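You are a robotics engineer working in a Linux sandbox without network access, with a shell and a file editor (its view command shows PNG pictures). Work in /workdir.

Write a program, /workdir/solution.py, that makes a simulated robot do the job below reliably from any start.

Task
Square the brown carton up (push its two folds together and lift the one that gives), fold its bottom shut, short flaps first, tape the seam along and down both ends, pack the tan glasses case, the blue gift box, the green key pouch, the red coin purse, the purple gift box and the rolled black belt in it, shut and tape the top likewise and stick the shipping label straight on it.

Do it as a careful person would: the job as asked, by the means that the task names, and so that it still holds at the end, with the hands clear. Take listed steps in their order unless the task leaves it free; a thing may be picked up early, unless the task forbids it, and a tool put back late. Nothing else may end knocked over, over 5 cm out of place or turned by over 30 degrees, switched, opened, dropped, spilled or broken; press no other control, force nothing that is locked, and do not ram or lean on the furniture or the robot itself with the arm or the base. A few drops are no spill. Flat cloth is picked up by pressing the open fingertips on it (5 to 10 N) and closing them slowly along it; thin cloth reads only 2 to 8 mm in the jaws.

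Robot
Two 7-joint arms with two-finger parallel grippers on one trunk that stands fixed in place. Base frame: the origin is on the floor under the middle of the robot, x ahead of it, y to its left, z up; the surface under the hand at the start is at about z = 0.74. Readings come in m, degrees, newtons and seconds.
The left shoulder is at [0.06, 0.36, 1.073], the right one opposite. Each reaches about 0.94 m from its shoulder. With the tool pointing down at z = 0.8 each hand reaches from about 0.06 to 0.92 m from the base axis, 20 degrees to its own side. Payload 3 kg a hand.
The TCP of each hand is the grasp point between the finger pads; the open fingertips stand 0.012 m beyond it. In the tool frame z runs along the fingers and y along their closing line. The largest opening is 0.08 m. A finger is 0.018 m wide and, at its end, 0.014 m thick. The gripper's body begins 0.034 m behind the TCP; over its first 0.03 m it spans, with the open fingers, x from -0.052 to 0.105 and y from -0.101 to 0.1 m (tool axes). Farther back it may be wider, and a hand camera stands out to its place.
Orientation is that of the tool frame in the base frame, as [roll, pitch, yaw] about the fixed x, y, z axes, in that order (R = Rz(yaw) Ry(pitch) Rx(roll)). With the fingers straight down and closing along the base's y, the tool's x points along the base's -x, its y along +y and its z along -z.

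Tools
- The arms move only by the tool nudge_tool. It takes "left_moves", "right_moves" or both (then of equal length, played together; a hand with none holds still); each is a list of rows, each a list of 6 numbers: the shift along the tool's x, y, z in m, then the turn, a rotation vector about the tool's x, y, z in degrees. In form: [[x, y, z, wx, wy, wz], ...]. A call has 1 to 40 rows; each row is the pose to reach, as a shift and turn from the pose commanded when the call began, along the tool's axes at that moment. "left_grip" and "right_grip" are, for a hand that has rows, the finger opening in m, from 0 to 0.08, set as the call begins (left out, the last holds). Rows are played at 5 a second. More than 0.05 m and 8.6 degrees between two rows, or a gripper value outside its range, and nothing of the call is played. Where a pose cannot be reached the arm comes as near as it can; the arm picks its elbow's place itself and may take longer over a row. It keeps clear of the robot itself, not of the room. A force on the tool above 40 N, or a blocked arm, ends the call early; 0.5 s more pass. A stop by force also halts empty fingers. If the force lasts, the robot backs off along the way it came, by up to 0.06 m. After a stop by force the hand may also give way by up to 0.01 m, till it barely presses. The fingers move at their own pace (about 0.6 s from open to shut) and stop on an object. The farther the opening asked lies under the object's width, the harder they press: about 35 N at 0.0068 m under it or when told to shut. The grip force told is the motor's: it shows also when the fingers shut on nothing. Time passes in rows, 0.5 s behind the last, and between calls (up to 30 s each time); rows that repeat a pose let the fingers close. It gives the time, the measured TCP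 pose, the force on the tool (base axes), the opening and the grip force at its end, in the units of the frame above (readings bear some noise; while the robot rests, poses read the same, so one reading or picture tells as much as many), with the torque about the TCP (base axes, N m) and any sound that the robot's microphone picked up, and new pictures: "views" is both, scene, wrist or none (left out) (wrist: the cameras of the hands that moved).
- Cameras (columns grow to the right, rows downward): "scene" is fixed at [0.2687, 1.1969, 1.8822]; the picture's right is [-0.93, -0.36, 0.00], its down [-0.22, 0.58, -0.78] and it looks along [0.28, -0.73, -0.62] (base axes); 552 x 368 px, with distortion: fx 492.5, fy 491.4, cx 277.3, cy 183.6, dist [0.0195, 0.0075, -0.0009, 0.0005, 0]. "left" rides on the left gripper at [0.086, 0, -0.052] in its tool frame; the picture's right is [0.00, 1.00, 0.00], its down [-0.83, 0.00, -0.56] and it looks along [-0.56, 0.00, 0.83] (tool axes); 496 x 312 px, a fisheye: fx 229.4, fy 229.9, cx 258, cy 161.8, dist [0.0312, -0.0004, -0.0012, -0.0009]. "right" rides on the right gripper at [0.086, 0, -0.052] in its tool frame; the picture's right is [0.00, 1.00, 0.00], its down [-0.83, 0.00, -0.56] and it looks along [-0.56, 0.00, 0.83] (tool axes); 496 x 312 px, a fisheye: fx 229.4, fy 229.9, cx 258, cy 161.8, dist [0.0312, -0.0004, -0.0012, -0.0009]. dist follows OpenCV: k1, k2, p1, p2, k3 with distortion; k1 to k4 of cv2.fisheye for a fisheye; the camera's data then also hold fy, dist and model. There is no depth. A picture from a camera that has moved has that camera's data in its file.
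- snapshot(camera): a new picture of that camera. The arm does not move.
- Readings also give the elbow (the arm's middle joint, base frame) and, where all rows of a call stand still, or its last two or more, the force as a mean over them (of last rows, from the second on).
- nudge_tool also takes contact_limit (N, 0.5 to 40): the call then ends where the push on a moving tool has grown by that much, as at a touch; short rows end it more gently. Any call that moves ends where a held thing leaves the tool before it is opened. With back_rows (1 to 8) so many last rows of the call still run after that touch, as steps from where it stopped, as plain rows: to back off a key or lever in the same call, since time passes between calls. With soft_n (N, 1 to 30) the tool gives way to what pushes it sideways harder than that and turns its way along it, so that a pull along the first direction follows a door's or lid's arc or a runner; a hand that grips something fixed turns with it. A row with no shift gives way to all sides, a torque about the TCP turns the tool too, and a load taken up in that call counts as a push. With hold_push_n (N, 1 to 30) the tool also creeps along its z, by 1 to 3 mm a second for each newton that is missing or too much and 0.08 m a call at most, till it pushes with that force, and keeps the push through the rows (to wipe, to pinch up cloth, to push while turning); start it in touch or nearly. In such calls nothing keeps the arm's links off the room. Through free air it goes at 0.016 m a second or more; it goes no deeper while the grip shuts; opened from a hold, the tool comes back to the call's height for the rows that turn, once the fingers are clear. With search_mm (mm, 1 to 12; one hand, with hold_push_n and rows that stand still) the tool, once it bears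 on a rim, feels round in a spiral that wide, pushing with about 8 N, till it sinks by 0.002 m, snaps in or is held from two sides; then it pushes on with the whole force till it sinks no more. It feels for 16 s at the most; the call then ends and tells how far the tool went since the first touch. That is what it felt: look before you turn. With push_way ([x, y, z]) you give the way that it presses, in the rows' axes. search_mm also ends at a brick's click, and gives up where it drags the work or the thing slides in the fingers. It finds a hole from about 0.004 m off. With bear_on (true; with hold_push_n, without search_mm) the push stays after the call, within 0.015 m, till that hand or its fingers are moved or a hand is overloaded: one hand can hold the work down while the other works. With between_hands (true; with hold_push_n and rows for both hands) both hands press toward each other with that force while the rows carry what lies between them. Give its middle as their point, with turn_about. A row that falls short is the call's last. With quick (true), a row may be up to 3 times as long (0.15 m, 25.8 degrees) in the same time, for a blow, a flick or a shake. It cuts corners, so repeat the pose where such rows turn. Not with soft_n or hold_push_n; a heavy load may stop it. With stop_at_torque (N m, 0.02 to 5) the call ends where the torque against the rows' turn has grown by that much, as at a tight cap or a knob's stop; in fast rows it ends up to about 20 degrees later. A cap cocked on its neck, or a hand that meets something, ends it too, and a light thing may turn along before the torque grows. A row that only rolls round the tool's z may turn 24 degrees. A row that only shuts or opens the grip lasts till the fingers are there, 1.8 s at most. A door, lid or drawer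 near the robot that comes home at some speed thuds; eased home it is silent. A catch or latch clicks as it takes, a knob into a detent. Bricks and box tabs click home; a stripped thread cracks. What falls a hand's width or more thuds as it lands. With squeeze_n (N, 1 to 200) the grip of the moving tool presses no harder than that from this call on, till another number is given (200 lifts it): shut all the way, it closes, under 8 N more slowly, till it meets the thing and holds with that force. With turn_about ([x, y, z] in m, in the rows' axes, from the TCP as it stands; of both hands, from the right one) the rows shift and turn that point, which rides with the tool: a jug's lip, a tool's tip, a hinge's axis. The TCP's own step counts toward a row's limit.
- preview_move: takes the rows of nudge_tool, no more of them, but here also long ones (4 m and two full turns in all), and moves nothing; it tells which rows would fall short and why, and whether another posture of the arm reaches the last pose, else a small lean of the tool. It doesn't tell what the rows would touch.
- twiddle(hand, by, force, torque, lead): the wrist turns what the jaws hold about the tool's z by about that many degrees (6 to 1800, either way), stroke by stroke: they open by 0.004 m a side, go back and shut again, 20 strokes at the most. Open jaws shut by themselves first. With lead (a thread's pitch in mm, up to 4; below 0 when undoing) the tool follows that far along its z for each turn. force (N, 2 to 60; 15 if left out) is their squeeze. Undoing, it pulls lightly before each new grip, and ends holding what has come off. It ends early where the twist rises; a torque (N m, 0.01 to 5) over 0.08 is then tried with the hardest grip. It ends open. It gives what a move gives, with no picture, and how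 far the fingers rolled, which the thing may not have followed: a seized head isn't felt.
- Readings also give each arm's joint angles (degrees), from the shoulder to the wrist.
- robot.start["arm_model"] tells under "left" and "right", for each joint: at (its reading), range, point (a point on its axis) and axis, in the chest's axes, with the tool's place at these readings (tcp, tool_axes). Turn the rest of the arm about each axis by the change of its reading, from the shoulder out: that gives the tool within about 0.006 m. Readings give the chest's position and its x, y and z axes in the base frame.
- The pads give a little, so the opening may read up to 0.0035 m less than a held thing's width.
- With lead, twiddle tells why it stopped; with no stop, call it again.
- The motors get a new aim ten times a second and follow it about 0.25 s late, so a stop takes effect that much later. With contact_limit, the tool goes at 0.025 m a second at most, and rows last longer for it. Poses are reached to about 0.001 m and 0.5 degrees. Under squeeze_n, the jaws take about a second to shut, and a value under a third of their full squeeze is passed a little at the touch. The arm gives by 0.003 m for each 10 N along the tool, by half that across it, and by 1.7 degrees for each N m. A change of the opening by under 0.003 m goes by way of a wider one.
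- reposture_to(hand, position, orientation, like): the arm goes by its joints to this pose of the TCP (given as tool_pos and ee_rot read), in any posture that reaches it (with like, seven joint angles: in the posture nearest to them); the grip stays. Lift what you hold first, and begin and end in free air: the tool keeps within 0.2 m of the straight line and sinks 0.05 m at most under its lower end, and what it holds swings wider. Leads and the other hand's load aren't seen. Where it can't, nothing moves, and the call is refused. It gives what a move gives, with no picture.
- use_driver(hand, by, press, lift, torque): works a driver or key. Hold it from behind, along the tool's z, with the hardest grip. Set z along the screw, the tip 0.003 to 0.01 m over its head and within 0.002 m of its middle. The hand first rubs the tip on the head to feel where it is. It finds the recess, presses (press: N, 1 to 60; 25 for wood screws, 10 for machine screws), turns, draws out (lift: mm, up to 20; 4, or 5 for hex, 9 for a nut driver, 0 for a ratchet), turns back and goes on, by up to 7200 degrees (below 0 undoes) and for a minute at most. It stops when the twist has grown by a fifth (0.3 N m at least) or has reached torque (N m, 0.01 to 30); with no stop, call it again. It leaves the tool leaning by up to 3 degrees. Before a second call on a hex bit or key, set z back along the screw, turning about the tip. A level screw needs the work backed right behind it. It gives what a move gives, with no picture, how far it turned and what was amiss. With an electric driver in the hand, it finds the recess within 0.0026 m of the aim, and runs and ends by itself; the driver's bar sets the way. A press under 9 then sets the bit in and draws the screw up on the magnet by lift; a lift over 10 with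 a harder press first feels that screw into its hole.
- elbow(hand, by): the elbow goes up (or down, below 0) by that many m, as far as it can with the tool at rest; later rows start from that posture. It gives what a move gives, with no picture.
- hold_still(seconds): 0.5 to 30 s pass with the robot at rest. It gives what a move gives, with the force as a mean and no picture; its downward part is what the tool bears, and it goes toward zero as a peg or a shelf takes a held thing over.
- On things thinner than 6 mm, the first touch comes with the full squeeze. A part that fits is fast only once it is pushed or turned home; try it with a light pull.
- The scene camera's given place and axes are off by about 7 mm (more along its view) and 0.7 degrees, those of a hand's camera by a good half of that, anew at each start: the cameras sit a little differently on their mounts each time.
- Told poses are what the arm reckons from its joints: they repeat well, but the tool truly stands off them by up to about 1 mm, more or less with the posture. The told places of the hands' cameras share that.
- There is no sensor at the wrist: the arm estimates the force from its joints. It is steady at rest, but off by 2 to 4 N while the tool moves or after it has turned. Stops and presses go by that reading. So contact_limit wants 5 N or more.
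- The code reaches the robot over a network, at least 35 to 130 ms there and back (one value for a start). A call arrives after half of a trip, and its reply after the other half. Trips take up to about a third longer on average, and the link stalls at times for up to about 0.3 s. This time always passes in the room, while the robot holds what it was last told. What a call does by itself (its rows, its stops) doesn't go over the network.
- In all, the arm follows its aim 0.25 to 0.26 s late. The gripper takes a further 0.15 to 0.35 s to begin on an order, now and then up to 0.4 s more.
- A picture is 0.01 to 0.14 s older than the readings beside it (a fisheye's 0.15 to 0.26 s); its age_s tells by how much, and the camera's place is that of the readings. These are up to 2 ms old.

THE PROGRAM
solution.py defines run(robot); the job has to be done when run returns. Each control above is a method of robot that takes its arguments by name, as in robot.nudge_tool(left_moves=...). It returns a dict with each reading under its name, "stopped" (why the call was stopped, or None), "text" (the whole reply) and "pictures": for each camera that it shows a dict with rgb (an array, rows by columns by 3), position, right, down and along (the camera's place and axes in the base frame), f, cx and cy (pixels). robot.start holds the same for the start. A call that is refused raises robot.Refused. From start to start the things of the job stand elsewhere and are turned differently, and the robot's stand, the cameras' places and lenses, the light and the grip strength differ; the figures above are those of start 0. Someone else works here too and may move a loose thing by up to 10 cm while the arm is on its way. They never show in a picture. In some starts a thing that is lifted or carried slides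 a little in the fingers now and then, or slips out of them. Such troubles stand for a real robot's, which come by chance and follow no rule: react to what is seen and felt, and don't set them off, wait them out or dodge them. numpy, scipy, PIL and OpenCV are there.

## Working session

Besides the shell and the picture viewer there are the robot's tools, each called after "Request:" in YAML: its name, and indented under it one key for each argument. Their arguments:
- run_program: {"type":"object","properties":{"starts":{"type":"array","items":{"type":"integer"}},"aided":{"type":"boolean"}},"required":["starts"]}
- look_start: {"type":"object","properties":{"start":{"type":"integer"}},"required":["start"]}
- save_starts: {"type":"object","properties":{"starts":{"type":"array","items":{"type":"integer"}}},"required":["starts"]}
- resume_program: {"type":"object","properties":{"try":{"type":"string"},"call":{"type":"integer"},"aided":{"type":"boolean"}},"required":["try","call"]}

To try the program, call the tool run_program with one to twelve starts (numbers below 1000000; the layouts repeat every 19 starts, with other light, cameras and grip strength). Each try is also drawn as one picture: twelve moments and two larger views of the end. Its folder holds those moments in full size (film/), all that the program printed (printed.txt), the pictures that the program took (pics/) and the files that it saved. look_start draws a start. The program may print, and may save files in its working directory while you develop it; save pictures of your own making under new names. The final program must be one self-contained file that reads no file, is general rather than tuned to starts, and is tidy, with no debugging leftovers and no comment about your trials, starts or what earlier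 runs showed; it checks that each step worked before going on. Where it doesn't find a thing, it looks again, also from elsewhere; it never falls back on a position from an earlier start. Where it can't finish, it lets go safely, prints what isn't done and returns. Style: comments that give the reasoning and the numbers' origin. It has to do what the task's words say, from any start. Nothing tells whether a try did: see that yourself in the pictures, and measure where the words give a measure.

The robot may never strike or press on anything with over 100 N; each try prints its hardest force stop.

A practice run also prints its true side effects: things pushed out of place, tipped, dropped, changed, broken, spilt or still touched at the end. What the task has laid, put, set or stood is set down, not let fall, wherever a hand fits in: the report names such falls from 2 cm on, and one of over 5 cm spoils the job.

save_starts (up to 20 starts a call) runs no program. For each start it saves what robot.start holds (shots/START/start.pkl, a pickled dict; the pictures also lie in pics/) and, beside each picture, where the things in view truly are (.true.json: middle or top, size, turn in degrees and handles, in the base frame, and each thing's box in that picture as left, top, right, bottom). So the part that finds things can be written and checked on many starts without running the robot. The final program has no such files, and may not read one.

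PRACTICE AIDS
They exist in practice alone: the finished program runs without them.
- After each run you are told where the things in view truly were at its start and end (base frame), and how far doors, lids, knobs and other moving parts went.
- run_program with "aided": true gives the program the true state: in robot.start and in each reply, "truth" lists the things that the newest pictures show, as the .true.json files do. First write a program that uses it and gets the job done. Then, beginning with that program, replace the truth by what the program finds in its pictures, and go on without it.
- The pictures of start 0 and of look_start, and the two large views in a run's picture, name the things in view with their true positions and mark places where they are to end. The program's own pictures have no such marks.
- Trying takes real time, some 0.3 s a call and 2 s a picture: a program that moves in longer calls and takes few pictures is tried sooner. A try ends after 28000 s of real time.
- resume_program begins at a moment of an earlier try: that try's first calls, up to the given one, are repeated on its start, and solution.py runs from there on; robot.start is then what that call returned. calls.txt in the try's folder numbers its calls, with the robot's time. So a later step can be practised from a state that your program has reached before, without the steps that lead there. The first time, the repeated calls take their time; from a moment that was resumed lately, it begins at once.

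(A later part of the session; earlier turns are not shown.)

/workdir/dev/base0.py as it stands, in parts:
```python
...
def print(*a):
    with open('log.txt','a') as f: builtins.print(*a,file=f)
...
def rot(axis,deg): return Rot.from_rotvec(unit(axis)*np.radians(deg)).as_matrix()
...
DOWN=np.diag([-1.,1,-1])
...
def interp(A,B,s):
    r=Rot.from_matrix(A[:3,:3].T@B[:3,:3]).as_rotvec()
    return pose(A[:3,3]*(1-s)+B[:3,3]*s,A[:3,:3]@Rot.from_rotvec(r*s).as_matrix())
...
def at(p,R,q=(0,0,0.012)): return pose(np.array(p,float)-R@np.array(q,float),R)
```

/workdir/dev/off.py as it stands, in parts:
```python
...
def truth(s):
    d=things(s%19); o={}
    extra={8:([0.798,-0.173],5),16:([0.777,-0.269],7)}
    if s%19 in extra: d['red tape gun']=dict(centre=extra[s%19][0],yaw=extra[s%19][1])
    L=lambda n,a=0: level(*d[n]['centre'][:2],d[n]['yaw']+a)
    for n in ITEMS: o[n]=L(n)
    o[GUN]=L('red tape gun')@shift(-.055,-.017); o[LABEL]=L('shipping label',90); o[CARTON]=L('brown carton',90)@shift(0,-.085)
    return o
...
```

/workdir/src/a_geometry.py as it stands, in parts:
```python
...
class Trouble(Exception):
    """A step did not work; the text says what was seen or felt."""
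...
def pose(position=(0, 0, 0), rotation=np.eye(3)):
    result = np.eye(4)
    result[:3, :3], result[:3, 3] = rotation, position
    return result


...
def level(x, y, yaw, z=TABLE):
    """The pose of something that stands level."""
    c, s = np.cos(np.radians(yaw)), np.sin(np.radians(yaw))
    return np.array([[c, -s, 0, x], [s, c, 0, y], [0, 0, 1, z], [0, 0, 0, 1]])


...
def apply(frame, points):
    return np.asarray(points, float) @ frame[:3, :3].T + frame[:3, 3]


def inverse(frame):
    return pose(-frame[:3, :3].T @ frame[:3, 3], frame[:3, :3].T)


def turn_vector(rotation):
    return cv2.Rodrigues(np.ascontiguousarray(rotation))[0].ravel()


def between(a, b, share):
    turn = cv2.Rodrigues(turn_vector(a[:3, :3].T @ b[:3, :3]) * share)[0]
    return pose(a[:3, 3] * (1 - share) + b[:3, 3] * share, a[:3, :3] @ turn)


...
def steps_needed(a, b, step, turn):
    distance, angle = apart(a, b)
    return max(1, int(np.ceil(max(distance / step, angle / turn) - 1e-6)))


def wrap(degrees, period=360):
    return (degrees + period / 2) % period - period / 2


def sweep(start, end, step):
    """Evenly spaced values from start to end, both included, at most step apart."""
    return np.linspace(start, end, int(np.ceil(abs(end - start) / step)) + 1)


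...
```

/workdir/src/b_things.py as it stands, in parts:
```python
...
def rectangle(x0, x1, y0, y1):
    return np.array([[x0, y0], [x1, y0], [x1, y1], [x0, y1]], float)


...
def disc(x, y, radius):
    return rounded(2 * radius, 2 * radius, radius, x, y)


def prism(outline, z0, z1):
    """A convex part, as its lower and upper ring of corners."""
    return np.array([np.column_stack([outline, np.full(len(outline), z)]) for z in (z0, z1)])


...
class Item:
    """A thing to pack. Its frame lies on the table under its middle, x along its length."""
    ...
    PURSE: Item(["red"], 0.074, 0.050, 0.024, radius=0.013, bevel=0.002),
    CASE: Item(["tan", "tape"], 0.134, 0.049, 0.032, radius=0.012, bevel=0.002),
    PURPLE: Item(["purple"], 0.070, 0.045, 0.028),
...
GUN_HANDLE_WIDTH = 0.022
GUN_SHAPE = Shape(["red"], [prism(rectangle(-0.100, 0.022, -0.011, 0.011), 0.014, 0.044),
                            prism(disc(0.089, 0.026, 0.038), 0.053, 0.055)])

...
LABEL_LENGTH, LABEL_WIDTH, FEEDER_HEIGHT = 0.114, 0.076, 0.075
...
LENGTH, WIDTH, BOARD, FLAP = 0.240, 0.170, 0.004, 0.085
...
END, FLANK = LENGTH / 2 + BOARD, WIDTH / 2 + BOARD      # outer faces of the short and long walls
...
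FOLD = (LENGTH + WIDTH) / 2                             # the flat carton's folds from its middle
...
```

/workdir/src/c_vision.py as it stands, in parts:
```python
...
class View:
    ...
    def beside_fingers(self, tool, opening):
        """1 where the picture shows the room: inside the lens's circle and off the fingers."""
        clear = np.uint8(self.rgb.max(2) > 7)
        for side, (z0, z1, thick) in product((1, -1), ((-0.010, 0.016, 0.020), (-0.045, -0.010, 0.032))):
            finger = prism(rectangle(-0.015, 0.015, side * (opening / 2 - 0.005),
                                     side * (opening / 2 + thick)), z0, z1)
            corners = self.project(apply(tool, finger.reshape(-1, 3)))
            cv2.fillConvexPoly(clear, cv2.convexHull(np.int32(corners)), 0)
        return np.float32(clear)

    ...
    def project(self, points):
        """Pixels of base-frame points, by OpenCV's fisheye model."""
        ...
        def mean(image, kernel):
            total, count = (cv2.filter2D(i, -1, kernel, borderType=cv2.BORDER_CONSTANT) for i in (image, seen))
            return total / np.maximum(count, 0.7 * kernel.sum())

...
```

```bash
cd /workdir
cd src && python3 - <<'EOF'
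import re
s=open('c_vision.py').read()
old=s[s.index("        for side, (z0, z1, thick)"):s.index("            corners = self.project(apply(tool, finger")]
new='''        for side, (z0, z1, inner, outer) in product((1, -1), ((-0.012, 0.014, -0.003, 0.017),
                                                              (-0.045, -0.012, 0.002, 0.029))):
            finger = prism(rectangle(-0.011, 0.011, side * (opening / 2 + inner),
                                     side * (opening / 2 + outer)), z0, z1)
'''
open('c_vision.py','w').write(s.replace(old,new))
s=open('b_things.py').read()
s=s.replace('Item(["tan", "tape"], 0.134','Item(["tan", "tape", "card"], 0.134')
s=s.replace('rectangle(-0.100, 0.022, -0.011, 0.011), 0.014, 0.044','rectangle(-0.098, 0.030, -0.011, 0.011), 0.015, 0.043').replace('disc(0.089, 0.026, 0.038)','disc(0.093, 0.026, 0.038)')
open('b_things.py','w').write(s)
EOF
cat > d_arms.py <<'EOF'
# ---------------------------------------------------------------------------- the arms

# The arm as robot.start["arm_model"] gives it, with all joints at zero. The elbow's lower limit
# is raised to 30 degrees, since the arm is fully stretched at 27.
JOINT_LIMITS = np.array([[-164, 164], [-99, 99], [-164, 164], [30, 174],
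                         [-164, 164], [-33, 179], [-209, 119]], float)
LINKS = np.array([[0, 0, 0], [0, 0, 0], [0, 0, 0], [0.0825, 0, 0.316],
                  [-0.0825, 0, 0.384], [0, 0, 0], [-0.088, 0, 0]])
WRIST_TO_TCP = 0.207
ARM_RADIUS = 0.058
SHOULDER = {hand: np.array([0.06, 0.36 * SIDE[hand], 1.073]) for hand in HANDS}
# Each hand rests ahead of its shoulder, above the tallest the carton ever stands (0.272 m).
PARK = {hand: pose((0.56, 0.38 * SIDE[hand], 1.08), DOWN) for hand in HANDS}
PARK_JOINTS = np.array([0, -3, 0, 122, 0, 61, 0], float)


def forward(hand, joints):
    """The tool's pose, and the place and axis of each joint."""
    place, rotation, places, axes = SHOULDER[hand], np.eye(3), [], []
    for index, angle in enumerate(np.radians(joints)):
        place = place + rotation @ LINKS[index]
        axis = Y if index % 2 else -SIDE[hand] * Z
        places.append(place)
        axes.append(rotation @ axis)
        rotation = rotation @ cv2.Rodrigues(axis * angle)[0]
    return pose(place + WRIST_TO_TCP * rotation[:, 2], rotation), np.array(places), np.array(axes)


def follow(hand, joints, path):
    """The joints along a path, by least joint motion as the robot does it; None if out of reach."""
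    postures = []
    for goal in subdivide([forward(hand, joints)[0]] + list(path), 0.04, 8):
        for _ in range(15):
            tool, places, axes = forward(hand, joints)
            miss = np.r_[goal[:3, 3] - tool[:3, 3], 0.3 * turn_vector(goal[:3, :3] @ tool[:3, :3].T)]
            if abs(miss).max() < 3e-4:
                break
            jacobian = np.vstack([np.cross(axes, tool[:3, 3] - places).T, 0.3 * axes.T])
            change = jacobian.T @ np.linalg.solve(jacobian @ jacobian.T + 1e-4 * np.eye(6), miss)
            joints = np.clip(joints + np.degrees(change), JOINT_LIMITS[:, 0] + 3, JOINT_LIMITS[:, 1] - 3)
        else:
            return None
        postures.append(joints)
    return postures


def subdivide(path, step, turn):
    """The poses after the first one, with more put in so that none is farther than step and turn."""
    poses = []
    for a, b in zip(path, path[1:]):
        count = steps_needed(a, b, step, turn)
        poses += [between(a, b, (i + 1) / count) for i in range(count)]
    return poses


def lean_and_twist(hand, tool, last_joint):
    """A tool's rotation as a twist about the vertical from DOWN, followed by a lean.

    Of the twists that differ by full turns, it is the one that suits this angle of the last joint.
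    """
    axis = np.cross(-Z, tool[:3, 2])
    lean = axis / (np.linalg.norm(axis) + 1e-12) * np.arccos(np.clip(-tool[2, 2], -1, 1))
    upright = cv2.Rodrigues(-lean)[0] @ tool[:3, :3] @ DOWN
    ahead = tool[:3, 3] - SHOULDER[hand]
    expected = np.degrees(np.arctan2(ahead[1], ahead[0])) + SIDE[hand] * last_joint
    return lean, expected + wrap(np.degrees(np.arctan2(upright[1, 0], upright[0, 0])) - expected)


def swing(hand, joints, start, goal, count=8):
    """A straight way to the goal on which the wrist turns round the side that its range allows."""
    lean0, twist0 = lean_and_twist(hand, start, joints[6])
    lean1, twist1 = lean_and_twist(hand, goal, JOINT_LIMITS[6].mean())
    return [pose(start[:3, 3] * (1 - s) + goal[:3, 3] * s,
                 cv2.Rodrigues(lean0 * (1 - s) + lean1 * s)[0] @ rot(Z, twist0 * (1 - s) + twist1 * s) @ DOWN)
            for s in np.linspace(0, 1, count + 1)[1:]]


def from_park(hand, path):
    """The joints along a path that is begun from the resting pose; None if out of reach."""
    arrival = follow(hand, PARK_JOINTS, swing(hand, PARK_JOINTS, PARK[hand], path[0]))
    return arrival and follow(hand, arrival[-1], path)


def hand_points(opening):
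    """Points on the gripper's surface in the tool frame, measured in pictures of the other hand."""
    half = opening / 2
    fingers = [(x, side * y, z) for side in (1, -1) for x in (-FINGER_HALF_WIDTH, 0, FINGER_HALF_WIDTH)
               for y, z in ((half, TIP), (half + FINGER_THICKNESS, TIP), (half, -0.004),
                            (half + FINGER_THICKNESS, -0.004), (half + 0.025, -0.020))]
    body = product((-0.02, 0.02), np.linspace(-0.1, 0.1, 13), (-0.034, -0.1))
    housing = product((-0.053,), (-0.025, 0, 0.025), (-0.045, -0.08))
    camera = [(x, y, z) for y in (-0.016, 0.016) for x, z in ((0.06, -0.05), (0.105, -0.047), (0.115, -0.064))]
    wrist = [(x, y, -0.13) for x, y in disc(0, 0, 0.044)[::2]]
    return np.array([*fingers, *body, *housing, *camera, *wrist])


def arm_points(hand, joints):
    """Points on the axis of the wrist and the near half of the forearm."""
    _, places, _ = forward(hand, joints)
    return np.array([places[6]] + [places[5] + s * (places[3] - places[5]) for s in (0, 0.2, 0.4)])


class Slipped(Trouble):
    """What a hand held has left its fingers."""


class Arms:
    """Moves the hands to poses in the base frame, and keeps the newest readings."""

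    def __init__(self, robot):
        self.robot, self.reply = robot, robot.start
        self.aim = {hand: self.tool(hand) for hand in HANDS}
        self.heard = []

    def tool(self, hand):
        turn = Rotation.from_euler("xyz", self.reply[f"{hand}_ee_rot"], degrees=True)
        return pose(self.reply[f"{hand}_tool_pos"], turn.as_matrix())

    def joints(self, hand):
        return np.array(self.reply[f"{hand}_joint angles"], float)

    def force(self, hand):
        return np.array(self.reply.get(f"{hand}_mean force", self.reply[f"{hand}_wrist_force"]), float)

    def opening(self, hand):
        return self.reply[f"{hand}_grip_width"]

    def move(self, paths, step=0.04, turn=7, grip=None, rest=0, **options):
        """Take each hand through its poses, the hands in step; rest is a count of still rows at the end.

        Gives True if a contact_limit ended the move. Any other stop raises Trouble.
        """
        paths = {hand: [self.aim[hand]] + (path if isinstance(path, list) else [path])
                 for hand, path in paths.items()}
        rows = []
        for index in range(max(map(len, paths.values())) - 1):
            legs = {hand: (path + [path[-1]] * (index + 1))[index:index + 2] for hand, path in paths.items()}
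            count = max(steps_needed(a, b, step, turn) for a, b in legs.values())
            rows += [{hand: between(a, b, (i + 1) / count) for hand, (a, b) in legs.items()} for i in range(count)]
        rows += rows[-1:] * rest
        if grip is not None:
            options.update({f"{hand}_grip": float(grip) for hand in paths})
        return any(self.play(rows[first:first + 40], options) for first in range(0, len(rows), 40))

    def play(self, rows, options):
        """One call of nudge_tool, whose rows count from the pose that was last commanded."""
        moves = {}
        for hand in rows[0]:
            steps = [inverse(self.aim[hand]) @ row[hand] for row in rows]
            moves[f"{hand}_moves"] = [np.r_[s[:3, 3], np.degrees(turn_vector(s[:3, :3]))].tolist() for s in steps]
        self.reply = self.robot.nudge_tool(**moves, **options)
        self.heard.append(str(self.reply.get("heard") or ""))
        stopped, short = self.reply["stopped"], "out of reach" in self.reply["text"]
        for hand in rows[0]:
            self.aim[hand] = self.tool(hand) if stopped or short else rows[-1][hand]
        if short:
            raise Trouble("a hand could not reach its pose")
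        if stopped and "contact" not in stopped:
            raise Trouble(f"a move was stopped: {stopped}")
        return bool(stopped)

    def grip(self, hand, opening, squeeze=200):
        """Set the fingers and wait for them; gives the opening that they come to."""
        self.move({hand: self.aim[hand]}, grip=opening, squeeze_n=squeeze)
        return self.opening(hand)

    def wait(self, seconds):
        for part in np.diff(sweep(0, seconds, 30)):
            self.reply = self.robot.hold_still(seconds=float(part))

    def settle(self, hand):
        """In free air a hand is where it is aimed; this clears what a stop under load left unsure."""
        self.aim[hand] = self.tool(hand)

    def straighten(self, hand):
        """Bring a parked arm's elbow back to the posture that all plans begin with."""
        if abs(self.joints(hand) - PARK_JOINTS).max() > 12:
            self.reply = self.robot.reposture_to(hand=hand, position=PARK[hand][:3, 3].tolist(),
                                                 orientation=[180, 0, 180], like=PARK_JOINTS.tolist())
            self.settle(hand)


EOF
cat > e_motions.py <<'EOF'
# ---------------------------------------------------------------------------- the hands' poses
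# Each function gives tool poses in the frame of the thing that is worked on.

def pressing_flat(hand, depth):
    """Open fingertips on the flat carton's walls, whose top slopes from 14 to 8 mm toward the left."""
    height = 0.014 if hand == "right" else 0.011
    return at((0, SIDE[hand] * 0.11, height - depth), rot(Z, -90 * SIDE[hand]) @ DOWN)


V_OPENING = 0.07


def pushing_left_fold(angle, preload):
    """The fingers' sides against the low fold, while the short walls stand at this angle."""
    rotation = rot(X, -10) @ rot(Z, -90) @ DOWN
    fold = FOLD - WIDTH * (1 - cos(angle)) / 2
    height = 0.0147                                 # leaves the fingertips 1.3 mm above the table
    tip, *housing = np.array([[-FINGER_HALF_WIDTH, 0, TIP], [-0.052, 0, -0.05], [-0.052, 0, -0.1]]) @ rotation.T
    # As the wall gets steep it meets the gripper's housing, which then does the pushing.
    y = max([fold - tip[1]] + [fold - (height + p[2] - BOARD) * cos(angle) / sin(angle) - p[1] for p in housing])
    return pose((0, y - preload, height), rotation)


def meeting_right_fold(preload):
    """The outer pad against the high fold, the hand leaning so that the inner finger clears the top."""
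    return at((0, preload - FOLD, 0.013), rot(X, 14) @ DOWN, (0, -V_OPENING / 2, 0.004))


def lifting_right_fold(angle, preload):
    """The open fingers astride the rising fold, one on each of its walls, so that it cannot snap over."""
    lean = np.interp(angle, [20, 90], [14, 35])
    fold_y, fold_z = WIDTH * (1 - cos(angle)) / 2 - FOLD, 2 * BOARD + (WIDTH - 0.002) * sin(angle)
    drop = V_OPENING * sin(lean)
    slope = max(angle, 90 - lean)
    play = np.interp(angle, [50, 90], [0.005, 0.002])
    return at((0, fold_y + drop * cos(slope) / sin(slope) + preload, max(0.0055, fold_z - drop + play)),
              rot(X, lean) @ DOWN, (0, -V_OPENING / 2, TIP))


def bending_walls(angle, depth):
    """Past square: the inner fingertip presses on the top wall and carries it along."""
    inset = V_OPENING * cos(35) + 0.002
    lean = min(35, 180 - angle - np.degrees(np.arcsin(inset * sin(angle) / V_OPENING)))
    return at((0, inset - LENGTH / 2 - WIDTH * cos(angle), 2 * BOARD + WIDTH * sin(angle) - depth),
              rot(X, lean) @ DOWN, (0, V_OPENING / 2, TIP))


def clamping(hand, reach, up, roll, lean=0):
    """Fingertips against a wall that is reach from the carton's middle, the hand pointing inward.

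    With roll 0 the fingers close along x; lean raises the wrist, about the fingertips' upper edge.
    """
    side, edge = SIDE[hand], FINGER_HALF_WIDTH * np.sign(lean)
    inward = np.column_stack([Z, -side * X, -side * Y])
    return pose((0, 0, up), rot(Y, roll)) @ at((0, side * reach, edge), inward @ rot(Y, -lean), (edge, 0, TIP))


def on_flap(hinge, angle, radius, proud):
    """(outward, up) of a place on a flap that is folded inward by angle, proud of its mid-plane."""
    return hinge - radius * sin(angle) + proud * cos(angle), radius * cos(angle) + proud * sin(angle)


def folding_short(hand, angle):
    """The inner finger folds a short flap. The frame is at the creases' height, the seam along y.

    The gripper with its camera is as deep as the carton is wide; 27 mm ahead of the middle it
    passes between the long flaps. Up to 90 degrees the fingertip's outer edge bears, then its inner.
    """
    side = SIDE[hand]
    out, up = on_flap(END - BOARD / 2, angle, 0.055, 0.003)
    if angle < 0:
        out, up = END + 0.001 - FLAP * sin(angle), 0.055
    out += np.interp(angle, [90, 110], [FINGER_THICKNESS, 0])
    return at((0.027, side * out, up), DOWN, (0, -side * 0.04, TIP))


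def folding_long(hand, angle):
    """Both fingertips fold a long flap. The frame is at the creases' height, the seam along x."""
    side = SIDE[hand]
    out, up = on_flap(FLANK - BOARD / 2, angle, 0.055, 0.003)
    if angle < 0:
        out, up = FLANK + 0.001 - FLAP * sin(angle), 0.055
    edge = FINGER_HALF_WIDTH * np.sign(angle - 62)
    return at((0, side * out, up), rot(X, -25 * side) @ rot(Z, -90 * side) @ DOWN, (edge, 0, TIP))


def spreading_long(hand, angle):
    """From inside, the fingers' sides draw a long flap outward by this angle."""
    side = SIDE[hand]
    out, up = on_flap(FLANK - BOARD / 2, -angle, 0.065, -BOARD / 2)
    return at((0, side * out, up), rot(X, -10 * side) @ rot(Z, -90 * side) @ DOWN, (FINGER_HALF_WIDTH, 0, TIP))


def spreading_short(hand, angle):
    """Astride a short flap, the inner finger draws it outward by this angle."""
    side = SIDE[hand]
    out, up = on_flap(END - BOARD / 2, -angle, 0.065, -BOARD / 2)
    return at((0, side * out, up), DOWN, (0, -side * 0.03, TIP))


# The left hand holds the shut long flaps: first astride the seam, then from the side, off the tape.
HOLD_ASTRIDE = at((-0.06, 0, 0), rot(Y, -15) @ DOWN)
HOLD_ASIDE = at((0.03, 0.065, -0.003), rot(X, -35) @ rot(Z, -90) @ DOWN, (FINGER_HALF_WIDTH, 0, TIP))
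ROLLER = np.array([-0.196, -0.034, 0])      # the roller's axle in the frame of the hand that holds the gun
ROLLER_RADIUS = 0.0125


def taping(x, z, lean):
    """The gun's roller over the seam. With lean 0 the handle is upright; below 0 it leans to the robot."""
    return at((x, 0, z), rot(Z, 90) @ rot(X, lean) @ np.column_stack([Z, -Y, X]), ROLLER)


# Leaning by 15 degrees, and 8 mm ahead of the middle, the gripper just fits down into the carton.
PACK_LEAN, PACK_AHEAD = 15, 0.008


def grasping(item, turn, lean=PACK_LEAN, tilt=0, ahead=PACK_AHEAD):
    """A grasp high on the item, so that the fingertips stay off the floor when the hand tilts."""
    return level(0, 0, turn, 0) @ pose((ahead, 0, 0.8 * item.height), rot(X, tilt) @ rot(Y, lean) @ DOWN)


def inside(y, height, tilt=0):
    """The hand in the carton. The frame is on its floor, the seam along y."""
    return pose((PACK_AHEAD, y, height), rot(X, tilt) @ rot(Y, PACK_LEAN) @ DOWN)


def pinching_tab(pitch, x=-LABEL_LENGTH / 6, z=0.0):
    """Pads above and below the label's free third, which is bent up by pitch about the line (x, z)."""
    return at((x, 0, z), rot(Y, pitch - 90) @ rot(Z, -90) @ DOWN, (0, 0, 0.03))


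EOF
cd /workdir && cat > dev/t4.py <<'EOF'
exec(open('/workdir/dev/off.py').read())
print(follow('left',PARK_JOINTS,[PARK['left']])[-1].round(0))
def mar(h,path):
    q=from_park(h,path)
    if not q: return '  --  '
    m=abs(np.array(q)[:,:,None]-JOINT_LIMITS).min(2).min(0); return '%3d/j%d'%(m.min(),m.argmin()+1)
ys=np.arange(-0.12,0.25,0.04); print('%-22s'%'',*['%6.2f'%y for y in ys])
def row(n,f): print('%-22s'%n,*[f(y) for y in ys])
for r in(-55,-40):
  for h in HANDS: row('stand %d %s'%(r,h),lambda y:mar(h,[pose((.61+.04*s,y*(1-s)+np.clip(y,-.02,.12)*s,.83+.06*(s>0)),rot(Y,90*s))@clamping(h,END,.05,r) for s in np.linspace(0,1,6)]))
for yaw in(-12,0):
  for h in HANDS: row('flip %d %s'%(yaw,h),lambda y:mar(h,[level(.65,y,yaw,.876)@clamping(h,FLANK,-.01,-180,-12)]+[level(.65,y,yaw,.946)@clamping(h,FLANK,0,r) for r in range(-180,1,30)]+[level(.67,y,yaw/2,.792)@clamping(h,FLANK,.01,0,30)]))
for x in(.63,.65,.67):
 for yaw in(-20,-12,-4):
  for z in(.927,.843): row('tape %.2f %d %.2f'%(x,yaw,z),lambda y:mar('right',[level(x,y,yaw,z)@taping(*a) for a in((.16,.03,5),(.155,-.055,5),(.122,0,5),(.04,.012,0),(-.05,.012,-20),(-.12,.01,-55),(-.135,-.05,-55),(-.135,-.05,-38),(-.18,-.05,-38))]))
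EOF
time python3 dev/t4.py
```

```text
[ -1.  -8.  -1. 127.  -0.  62.  -2.]
                        -0.12  -0.08  -0.04   0.00   0.04   0.08   0.12   0.16   0.20   0.24
stand -55 left          47/j7  47/j7  47/j7  47/j7  47/j7  47/j7  46/j7  46/j7  46/j7  46/j7
stand -55 right         47/j7  47/j7  47/j7  47/j7  47/j7  47/j7  46/j7  46/j7  46/j2  46/j2
stand -40 left          32/j7  32/j7  32/j7  32/j7  32/j7  32/j7  31/j7  31/j7  31/j7  31/j7
stand -40 right         32/j7  32/j7  32/j7  32/j7  32/j7  32/j7  31/j7  31/j7  31/j7  31/j7
flip -12 left           44/j2  46/j2  47/j2  49/j2  49/j2  50/j2  49/j2  49/j2  48/j2  46/j2
flip -12 right          52/j4  51/j4  52/j4  53/j4  54/j4  53/j2  50/j2  47/j2  44/j2  40/j2
flip 0 left             48/j2  51/j2  53/j2  54/j2  55/j2  55/j2  56/j2  55/j2  54/j2  53/j2
flip 0 right            56/j2  55/j2  55/j2  54/j2  53/j2  51/j2  48/j2  46/j2  43/j2  39/j2
tape 0.63 -20 0.93       8/j4  12/j4  10/j5   --     --     --     --     --     --     --  
tape 0.63 -20 0.84       9/j4  14/j4  12/j5   --     --     --     --     --     --     --  
tape 0.63 -12 0.93       5/j4   8/j4  13/j4  18/j4  17/j5  14/j5   --     --     --     --  
tape 0.63 -12 0.84       7/j4  11/j4  15/j4  20/j4  19/j5  16/j5   --     --     --     --  
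tape 0.63 -4 0.93        5/j4   7/j4  11/j4  15/j4  13/j4   --     --     --     --     --  
tape 0.63 -4 0.84        8/j4  10/j4  13/j4  17/j4  16/j4   3/j4   --     --     --     --  
tape 0.65 -20 0.93      11/j4  15/j4  13/j5   --     --     --     --     --     --     --  
tape 0.65 -20 0.84      12/j4  17/j4  14/j5   --     --     --     --     --     --     --  
tape 0.65 -12 0.93       8/j4  11/j4  16/j4  21/j4  20/j5  15/j4   --     --     --     --  
tape 0.65 -12 0.84      10/j4  14/j4  18/j4  23/j4  22/j5  17/j4   --     --     --     --  
tape 0.65 -4 0.93        9/j4  11/j4  11/j4   --     --     --     --     --     --     --  
tape 0.65 -4 0.84       12/j4  14/j4  14/j4   6/j4   --     --     --     --     --     --  
tape 0.67 -20 0.93      14/j4  18/j4  16/j5  12/j5   --     --     --     --     --     --  
tape 0.67 -20 0.84      15/j4  19/j4  17/j5  13/j5   --     --     --     --     --     --  
tape 0.67 -12 0.93      11/j4  15/j4  19/j4  16/j4   8/j4   --     --     --     --     --  
tape 0.67 -12 0.84      14/j4  17/j4  21/j4  18/j4  11/j4   --     --     --     --     --  
tape 0.67 -4 0.93        --     --     --     --     --     --     --     --     --     --  
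tape 0.67 -4 0.84        --     --     --     --     --     --     --     --     --     --  
real	0m7.815s
user	0m7.706s
sys	0m0.104s
```

```bash
cd /workdir && sed -i 's/PARK_JOINTS = np.array(\[0, -3, 0, 122, 0, 61, 0\]/PARK_JOINTS = np.array([0, -8, 0, 127, 0, 62, 0]/' src/d_arms.py && cat > dev/t4.py <<'EOF'
exec(open('/workdir/dev/off.py').read())
def mar(h,path):
    q=from_park(h,path)
    if not q:
        for k in range(1,len(path)+1):
            if not from_park(h,path[:k]): return '  x%d  '%k
    m=abs(np.array(q)[:,:,None]-JOINT_LIMITS).min(2).min(0); return '%3d/j%d'%(m.min(),m.argmin()+1)
P=lambda x,y,yaw,z,l=5:[level(x,y,yaw,z)@taping(*a) for a in((.15,.03,l),(.15,-.055,l),(.122,0,l),(.04,.012,0),(-.05,.012,-20),(-.12,.01,-55),(-.135,-.05,-55),(-.135,-.05,-38),(-.18,-.05,-38))]
yaws=range(-18,7,3); print(' '*14,*['%6d'%a for a in yaws])
for y in(.10,.13,.16):
 for x in(.61,.63):
  for l in(5,0): print(x,y,l,'  ',*[mar('right',P(x,y,a,.927,l)) for a in yaws])
for q in from_park('right',P(.63,.08,-12,.927))[::2]: print(q.round(0),forward('right',q)[1][[3,5]].round(2).tolist())
EOF
time python3 dev/t4.py; grep -h "^\[" runs/029*/log.txt runs/027*/log.txt runs/022*/log.txt
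```

```text
                  -18    -15    -12     -9     -6     -3      0      3      6
0.61 0.1 5      x1     x1     x1    15/j5  21/j5  18/j4   6/j4   x1     x1  
0.61 0.1 0      x1     5/j5  10/j5  15/j5  21/j5  25/j4  20/j4  11/j4   x1  
0.63 0.1 5      x1     x1     x1    18/j5  13/j4   x1     x1     x1     x1  
0.63 0.1 0      x1     8/j5  13/j5  18/j5  23/j4  15/j4   x1     x1     x1  
0.61 0.13 5      x1     x1     x1     x1    18/j4   8/j4   x1     x1     x1  
0.61 0.13 0      x1     x1     8/j5  14/j5  19/j5  20/j4  11/j4   x1     x1  
0.63 0.13 5      x1     x1     x1    14/j4   x1     x1     x1     x1     x1  
0.63 0.13 0      x1     x1    11/j5  16/j5  16/j4   3/j4   x1     x1     x1  
0.61 0.16 5      x1     x1     x1     x1     8/j4   x1     x1     x1     x1  
0.61 0.16 0      x1     x1     x1    12/j5  17/j5  10/j4   x1     x1     x1  
0.63 0.16 5      x1     x1     x1     x1     x1     x1     x1     x1     x1  
0.63 0.16 0      x1     x1    10/j5  15/j5   x1     x1     x1     x1     x1  
[ 9. 48. 17. 62. 90. 56. 73.] [[0.34, -0.29, 1.22], [0.7, -0.15, 1.18]]
[ 8. 52. 18. 63. 91. 56. 67.] [[0.35, -0.29, 1.21], [0.71, -0.15, 1.13]]
[ 8. 49. 18. 68. 93. 56. 65.] [[0.34, -0.3, 1.22], [0.7, -0.15, 1.14]]
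[ 6. 38. 21. 81. 97. 54. 60.] [[0.31, -0.3, 1.27], [0.65, -0.14, 1.17]]
[  5.  28.  24.  95. 104.  53.  50.] [[0.27, -0.31, 1.32], [0.59, -0.12, 1.19]]
[  5.  18.  27. 110. 113.  53.  34.] [[0.22, -0.31, 1.35], [0.52, -0.11, 1.2]]
[  6.   8.  30. 121. 122.  53.  19.] [[0.17, -0.31, 1.38], [0.45, -0.09, 1.2]]
[  9.   2.  32. 131. 131.  54.  -1.] [[0.14, -0.3, 1.39], [0.39, -0.08, 1.19]]
[ 12.  -2.  35. 138. 141.  54. -22.] [[0.11, -0.3, 1.39], [0.33, -0.07, 1.17]]
[ 14.   1.  38. 143. 148.  57. -37.] [[0.11, -0.29, 1.39], [0.3, -0.06, 1.13]]
[ 13.   4.  37. 142. 147.  59. -34.] [[0.14, -0.29, 1.38], [0.31, -0.06, 1.11]]
[ 11.   3.  36. 139. 142.  57. -17.] [[0.13, -0.3, 1.38], [0.33, -0.07, 1.13]]
[ 13.  -1.  39. 143. 149.  57. -19.] [[0.11, -0.3, 1.39], [0.29, -0.06, 1.14]]
[-36.2, -20.5, 77.2, 157.4, 144.2, 80.5, -26.3]
[-12.0, 58.3, 39.3, 64.1, 70.3, 55.4, 69.0]
real	0m5.818s
user	0m5.922s
sys	0m0.060s
```

```bash
cd /workdir && for r in 026 029 014_start2 030; do echo "# $r"; cut -c1-150 runs/$r*/log.txt; done; grep -h resync runs/032*/log.txt | head -5
```

```text
# 026
0.14  |R 835 -64 1063 F[ 3  2 -7] w21.8
0.134  |R 830 -64 1063 F[ 4  1 -6] w21.8
0.13  |R 826 -63 1064 F[ 6  1 -6] w21.8
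0.126  |R 823 -63 1064 F[ 9  0 -6] w21.8
0.122  |R 819 -63 1065 F[ 9  1 -7] w22.2
-0.045  |R 820 -62 1074 F[ 8  0 -7] w22.2 rip
-0.035  |R 820 -62 1084 F[ 7  1 -7] w22.2
-0.025  |R 819 -63 1094 F[ 9  2 -6] w22.2 rip
-0.015  |R 819 -63 1104 F[ 8  1 -6] w22.2
-0.004  |R 819 -62 1115 F[ 8  2 -7] w22.2 rip
0.13 0  |R 825 -62 1119 F[ 3  2 -6] w22.2
0.131 0.007  |R 825 -62 1126 F[ 4  3 -5] w21.8
0.127 0.012  |R 822 -62 1131 F[ 3  2 -5] w21.8
0.12 0.014  |R 816 -60 1134 F[ 3  2 -4] w21.8
0.11 0.012  |R 789 -54 1137 F[4 2 1] w21.8 rip
0.09 0.012  |R 769 -50 1137 F[4 3 3] w21.8 rip
0.04 0.012  |R 720 -40 1137 F[4 2 4] w21.8 rip
   TRUTH brown carton inside [0.646, -0.024, 0.921] yaw -12.0 tilt None; red tape gun [0.737, -0.042, 1.081] yaw 133.0 tilt 90
mid  |R 565 -7 1137 F[4 2 3] w21.8 rip, rip, rip
resync left  [ 0.0606 14.8083] n: row 16 (row 16: the arm would meet the other arm; short by 0.004 m and 1.0 degrees)
# 029
-0.14 -0.01  |R 372 34 1058 F[ 1  2 -5] w21.8
-0.14 -0.022  |R 372 35 1046 F[ 0  1 -5] w21.8
-0.137 -0.022  |R 374 34 1046 F[ 2  3 -6] w21.8
-0.134 -0.022  |R 377 34 1046 F[-2  3 -3] w21.8 rip
-0.131 -0.022  |R 379 33 1046 F[-3  2 -4] w21.8
-0.131 -0.026  |R 378 33 1041 F[-4  3 -4] w21.8
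-0.131 -0.03  |R 378 33 1038 F[-3  3 -5] w21.8
-0.131 -0.04  |R 379 34 1028 F[-3  2 -4] w21.8 rip
-0.131 -0.05  |R 379 34 1018 F[-3  2 -4] w21.8
   TRUTH 
-45  |R 405 27 1040 F[-1  2 -7] w21.8
-40  |R 419 25 1049 F[-2  2 -6] w21.8 snap
pull  |R 409 26 1049 F[ 2  0 -5] w21.8
pull  |R 396 29 1049 F[ 2  2 -6] w21.8
pull  |R 385 31 1049 F[ 2  1 -5] w21.8
pull  |R 373 34 1050 F[ 2  0 -6] w21.8
pull  |R 361 37 1049 F[ 3  1 -6] w21.8
   TRUTH red tape gun [0.409, 0.027, 1.017] yaw -12.0 tilt 90
   TRUTH left bottom flap=90; back bottom flap=90.3; front bottom flap=90.2
# 014_start2
press  |L 490 25 1030 F[ 0 -3  3] w80.0 |R 738 -130 765 F[-2  1  4] w80.0
slid  |L 490 25 1030 F[ 0 -3  3] w80.0 |R 621 -130 765 F[2 2 3] w80.0
   TRUTH brown carton inside [0.607, 0.039, 0.828] yaw -98.0 tilt None; back wall=178; left wall=2
down  |L 620 174 755 F[ 0 -7  7] w40.2 |R 620 -231 765 F[ 0  2 -1] w69.8
pre  |L 620 166 755 F[-2 14  8] w40.2 |R 622 -226 766 F[  1 -15  -1] w72.2
20  |L 621 162 755 F[-1 19 12] w40.2 |R 623 -222 817 F[  2 -19   3] w72.2
   TRUTH back wall=160.2; left wall=19.8
35  |L 620 146 755 F[-2 15 10] w40.2 |R 623 -214 854 F[  3 -13   5] w71.4
   TRUTH right wall=37.1; back wall=142.9; left wall=37.1
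50  |L 620 127 754 F[-2 16 11] w40.2 |R 624 -206 887 F[  3 -13  12] w71.0
   TRUTH right wall=51.3; back wall=128.7; left wall=51.3
70  |L 622 94 757 F[ 2  7 12] w40.2 |R 621 -194 904 F[ 1 -8  0] w71.0
   TRUTH right wall=73; back wall=107; left wall=73
90  |L 620 73 755 F[ 0 -2  8] w40.2 |R 620 -192 908 F[ 1 -2  0] w70.2
   TRUTH right wall=95.2; left wall=95.2; back wall=84.8
dn  |L 620 72 755 F[ 0 -2  7] w40.2 |R 620 -192 906 F[ 2 -1  2] w70.2
dn  |L 620 72 755 F[ 1 -2  7] w40.2 |R 621 -191 906 F[0 0 7] w70.6
dn  |L 620 72 755 F[ 1 -2  7] w40.2 |R 621 -191 905 F[ 0  1 14] w71.4
left off  |L 363 -12 940 F[1 0 2] w40.2 |R 621 -190 905 F[ 1  2 12] w71.8
   TRUTH right wall=95.7; back wall=84.3; front bottom flap=0.7
# 030
gun down  |L 601 249 1049 F[ 1 -6  7] w80.0 |R 697 -397 769 F[ 0 -1 -4] w21.8
ready  |L 672 95 868 F[ 4 -2  9] w69.8 |R 626 -145 868 F[-1 -2  0] w69.8
pinch  |L 669 77 868 F[4 5 8] w70.2 |R 631 -125 868 F[-1 -9 -1] w69.8
half  |L 660 77 944 F[11  6  2] w69.8 |R 622 -121 945 F[ 0 -5 -4] w69.8
over  |L 680 78 893 F[ 6 10 -8] w70.2 |R 662 -128 892 F[ 0 -5 -3] w69.8
set  |L 680 79 811 F[ 5 11 -2] w69.8 |R 662 -128 810 F[ 0 -4  1] w69.8
free  |L 681 99 809 F[ 5  2 -8] w69.8 |R 660 -147 810 F[ 2  2 -2] w69.8
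[24.1, 39.1, 15.3, 62.8, -19.9, 90.7, -41.6] [-39.5, 17.3, 48.2, 113.6, -15.6, 55.5, 16.5]
   TRUTH brown carton [0.666, -0.112, 0.792] yaw 175.0 tilt 90; brown carton inside [0.673, -0.025, 0.748] yaw 175.0 tilt None; back top flap=1; front
resync left stopped in row 1 (left hand): the force on the tool passed its limit a [0.0206 5.3724]
resync left stopped in row 3 (left hand): the force on the tool passed its limit a [0.0215 0.8803]
resync left stopped in row 1 (left hand): the force on the tool passed its limit a [0.0171 2.2241]
resync right stopped in row 1 (right hand): the force on the tool changed by as muc [0.0053 0.3599]
resync right stopped in row 1 (right hand): the force on the tool changed by as muc [0.0047 0.1414]
```

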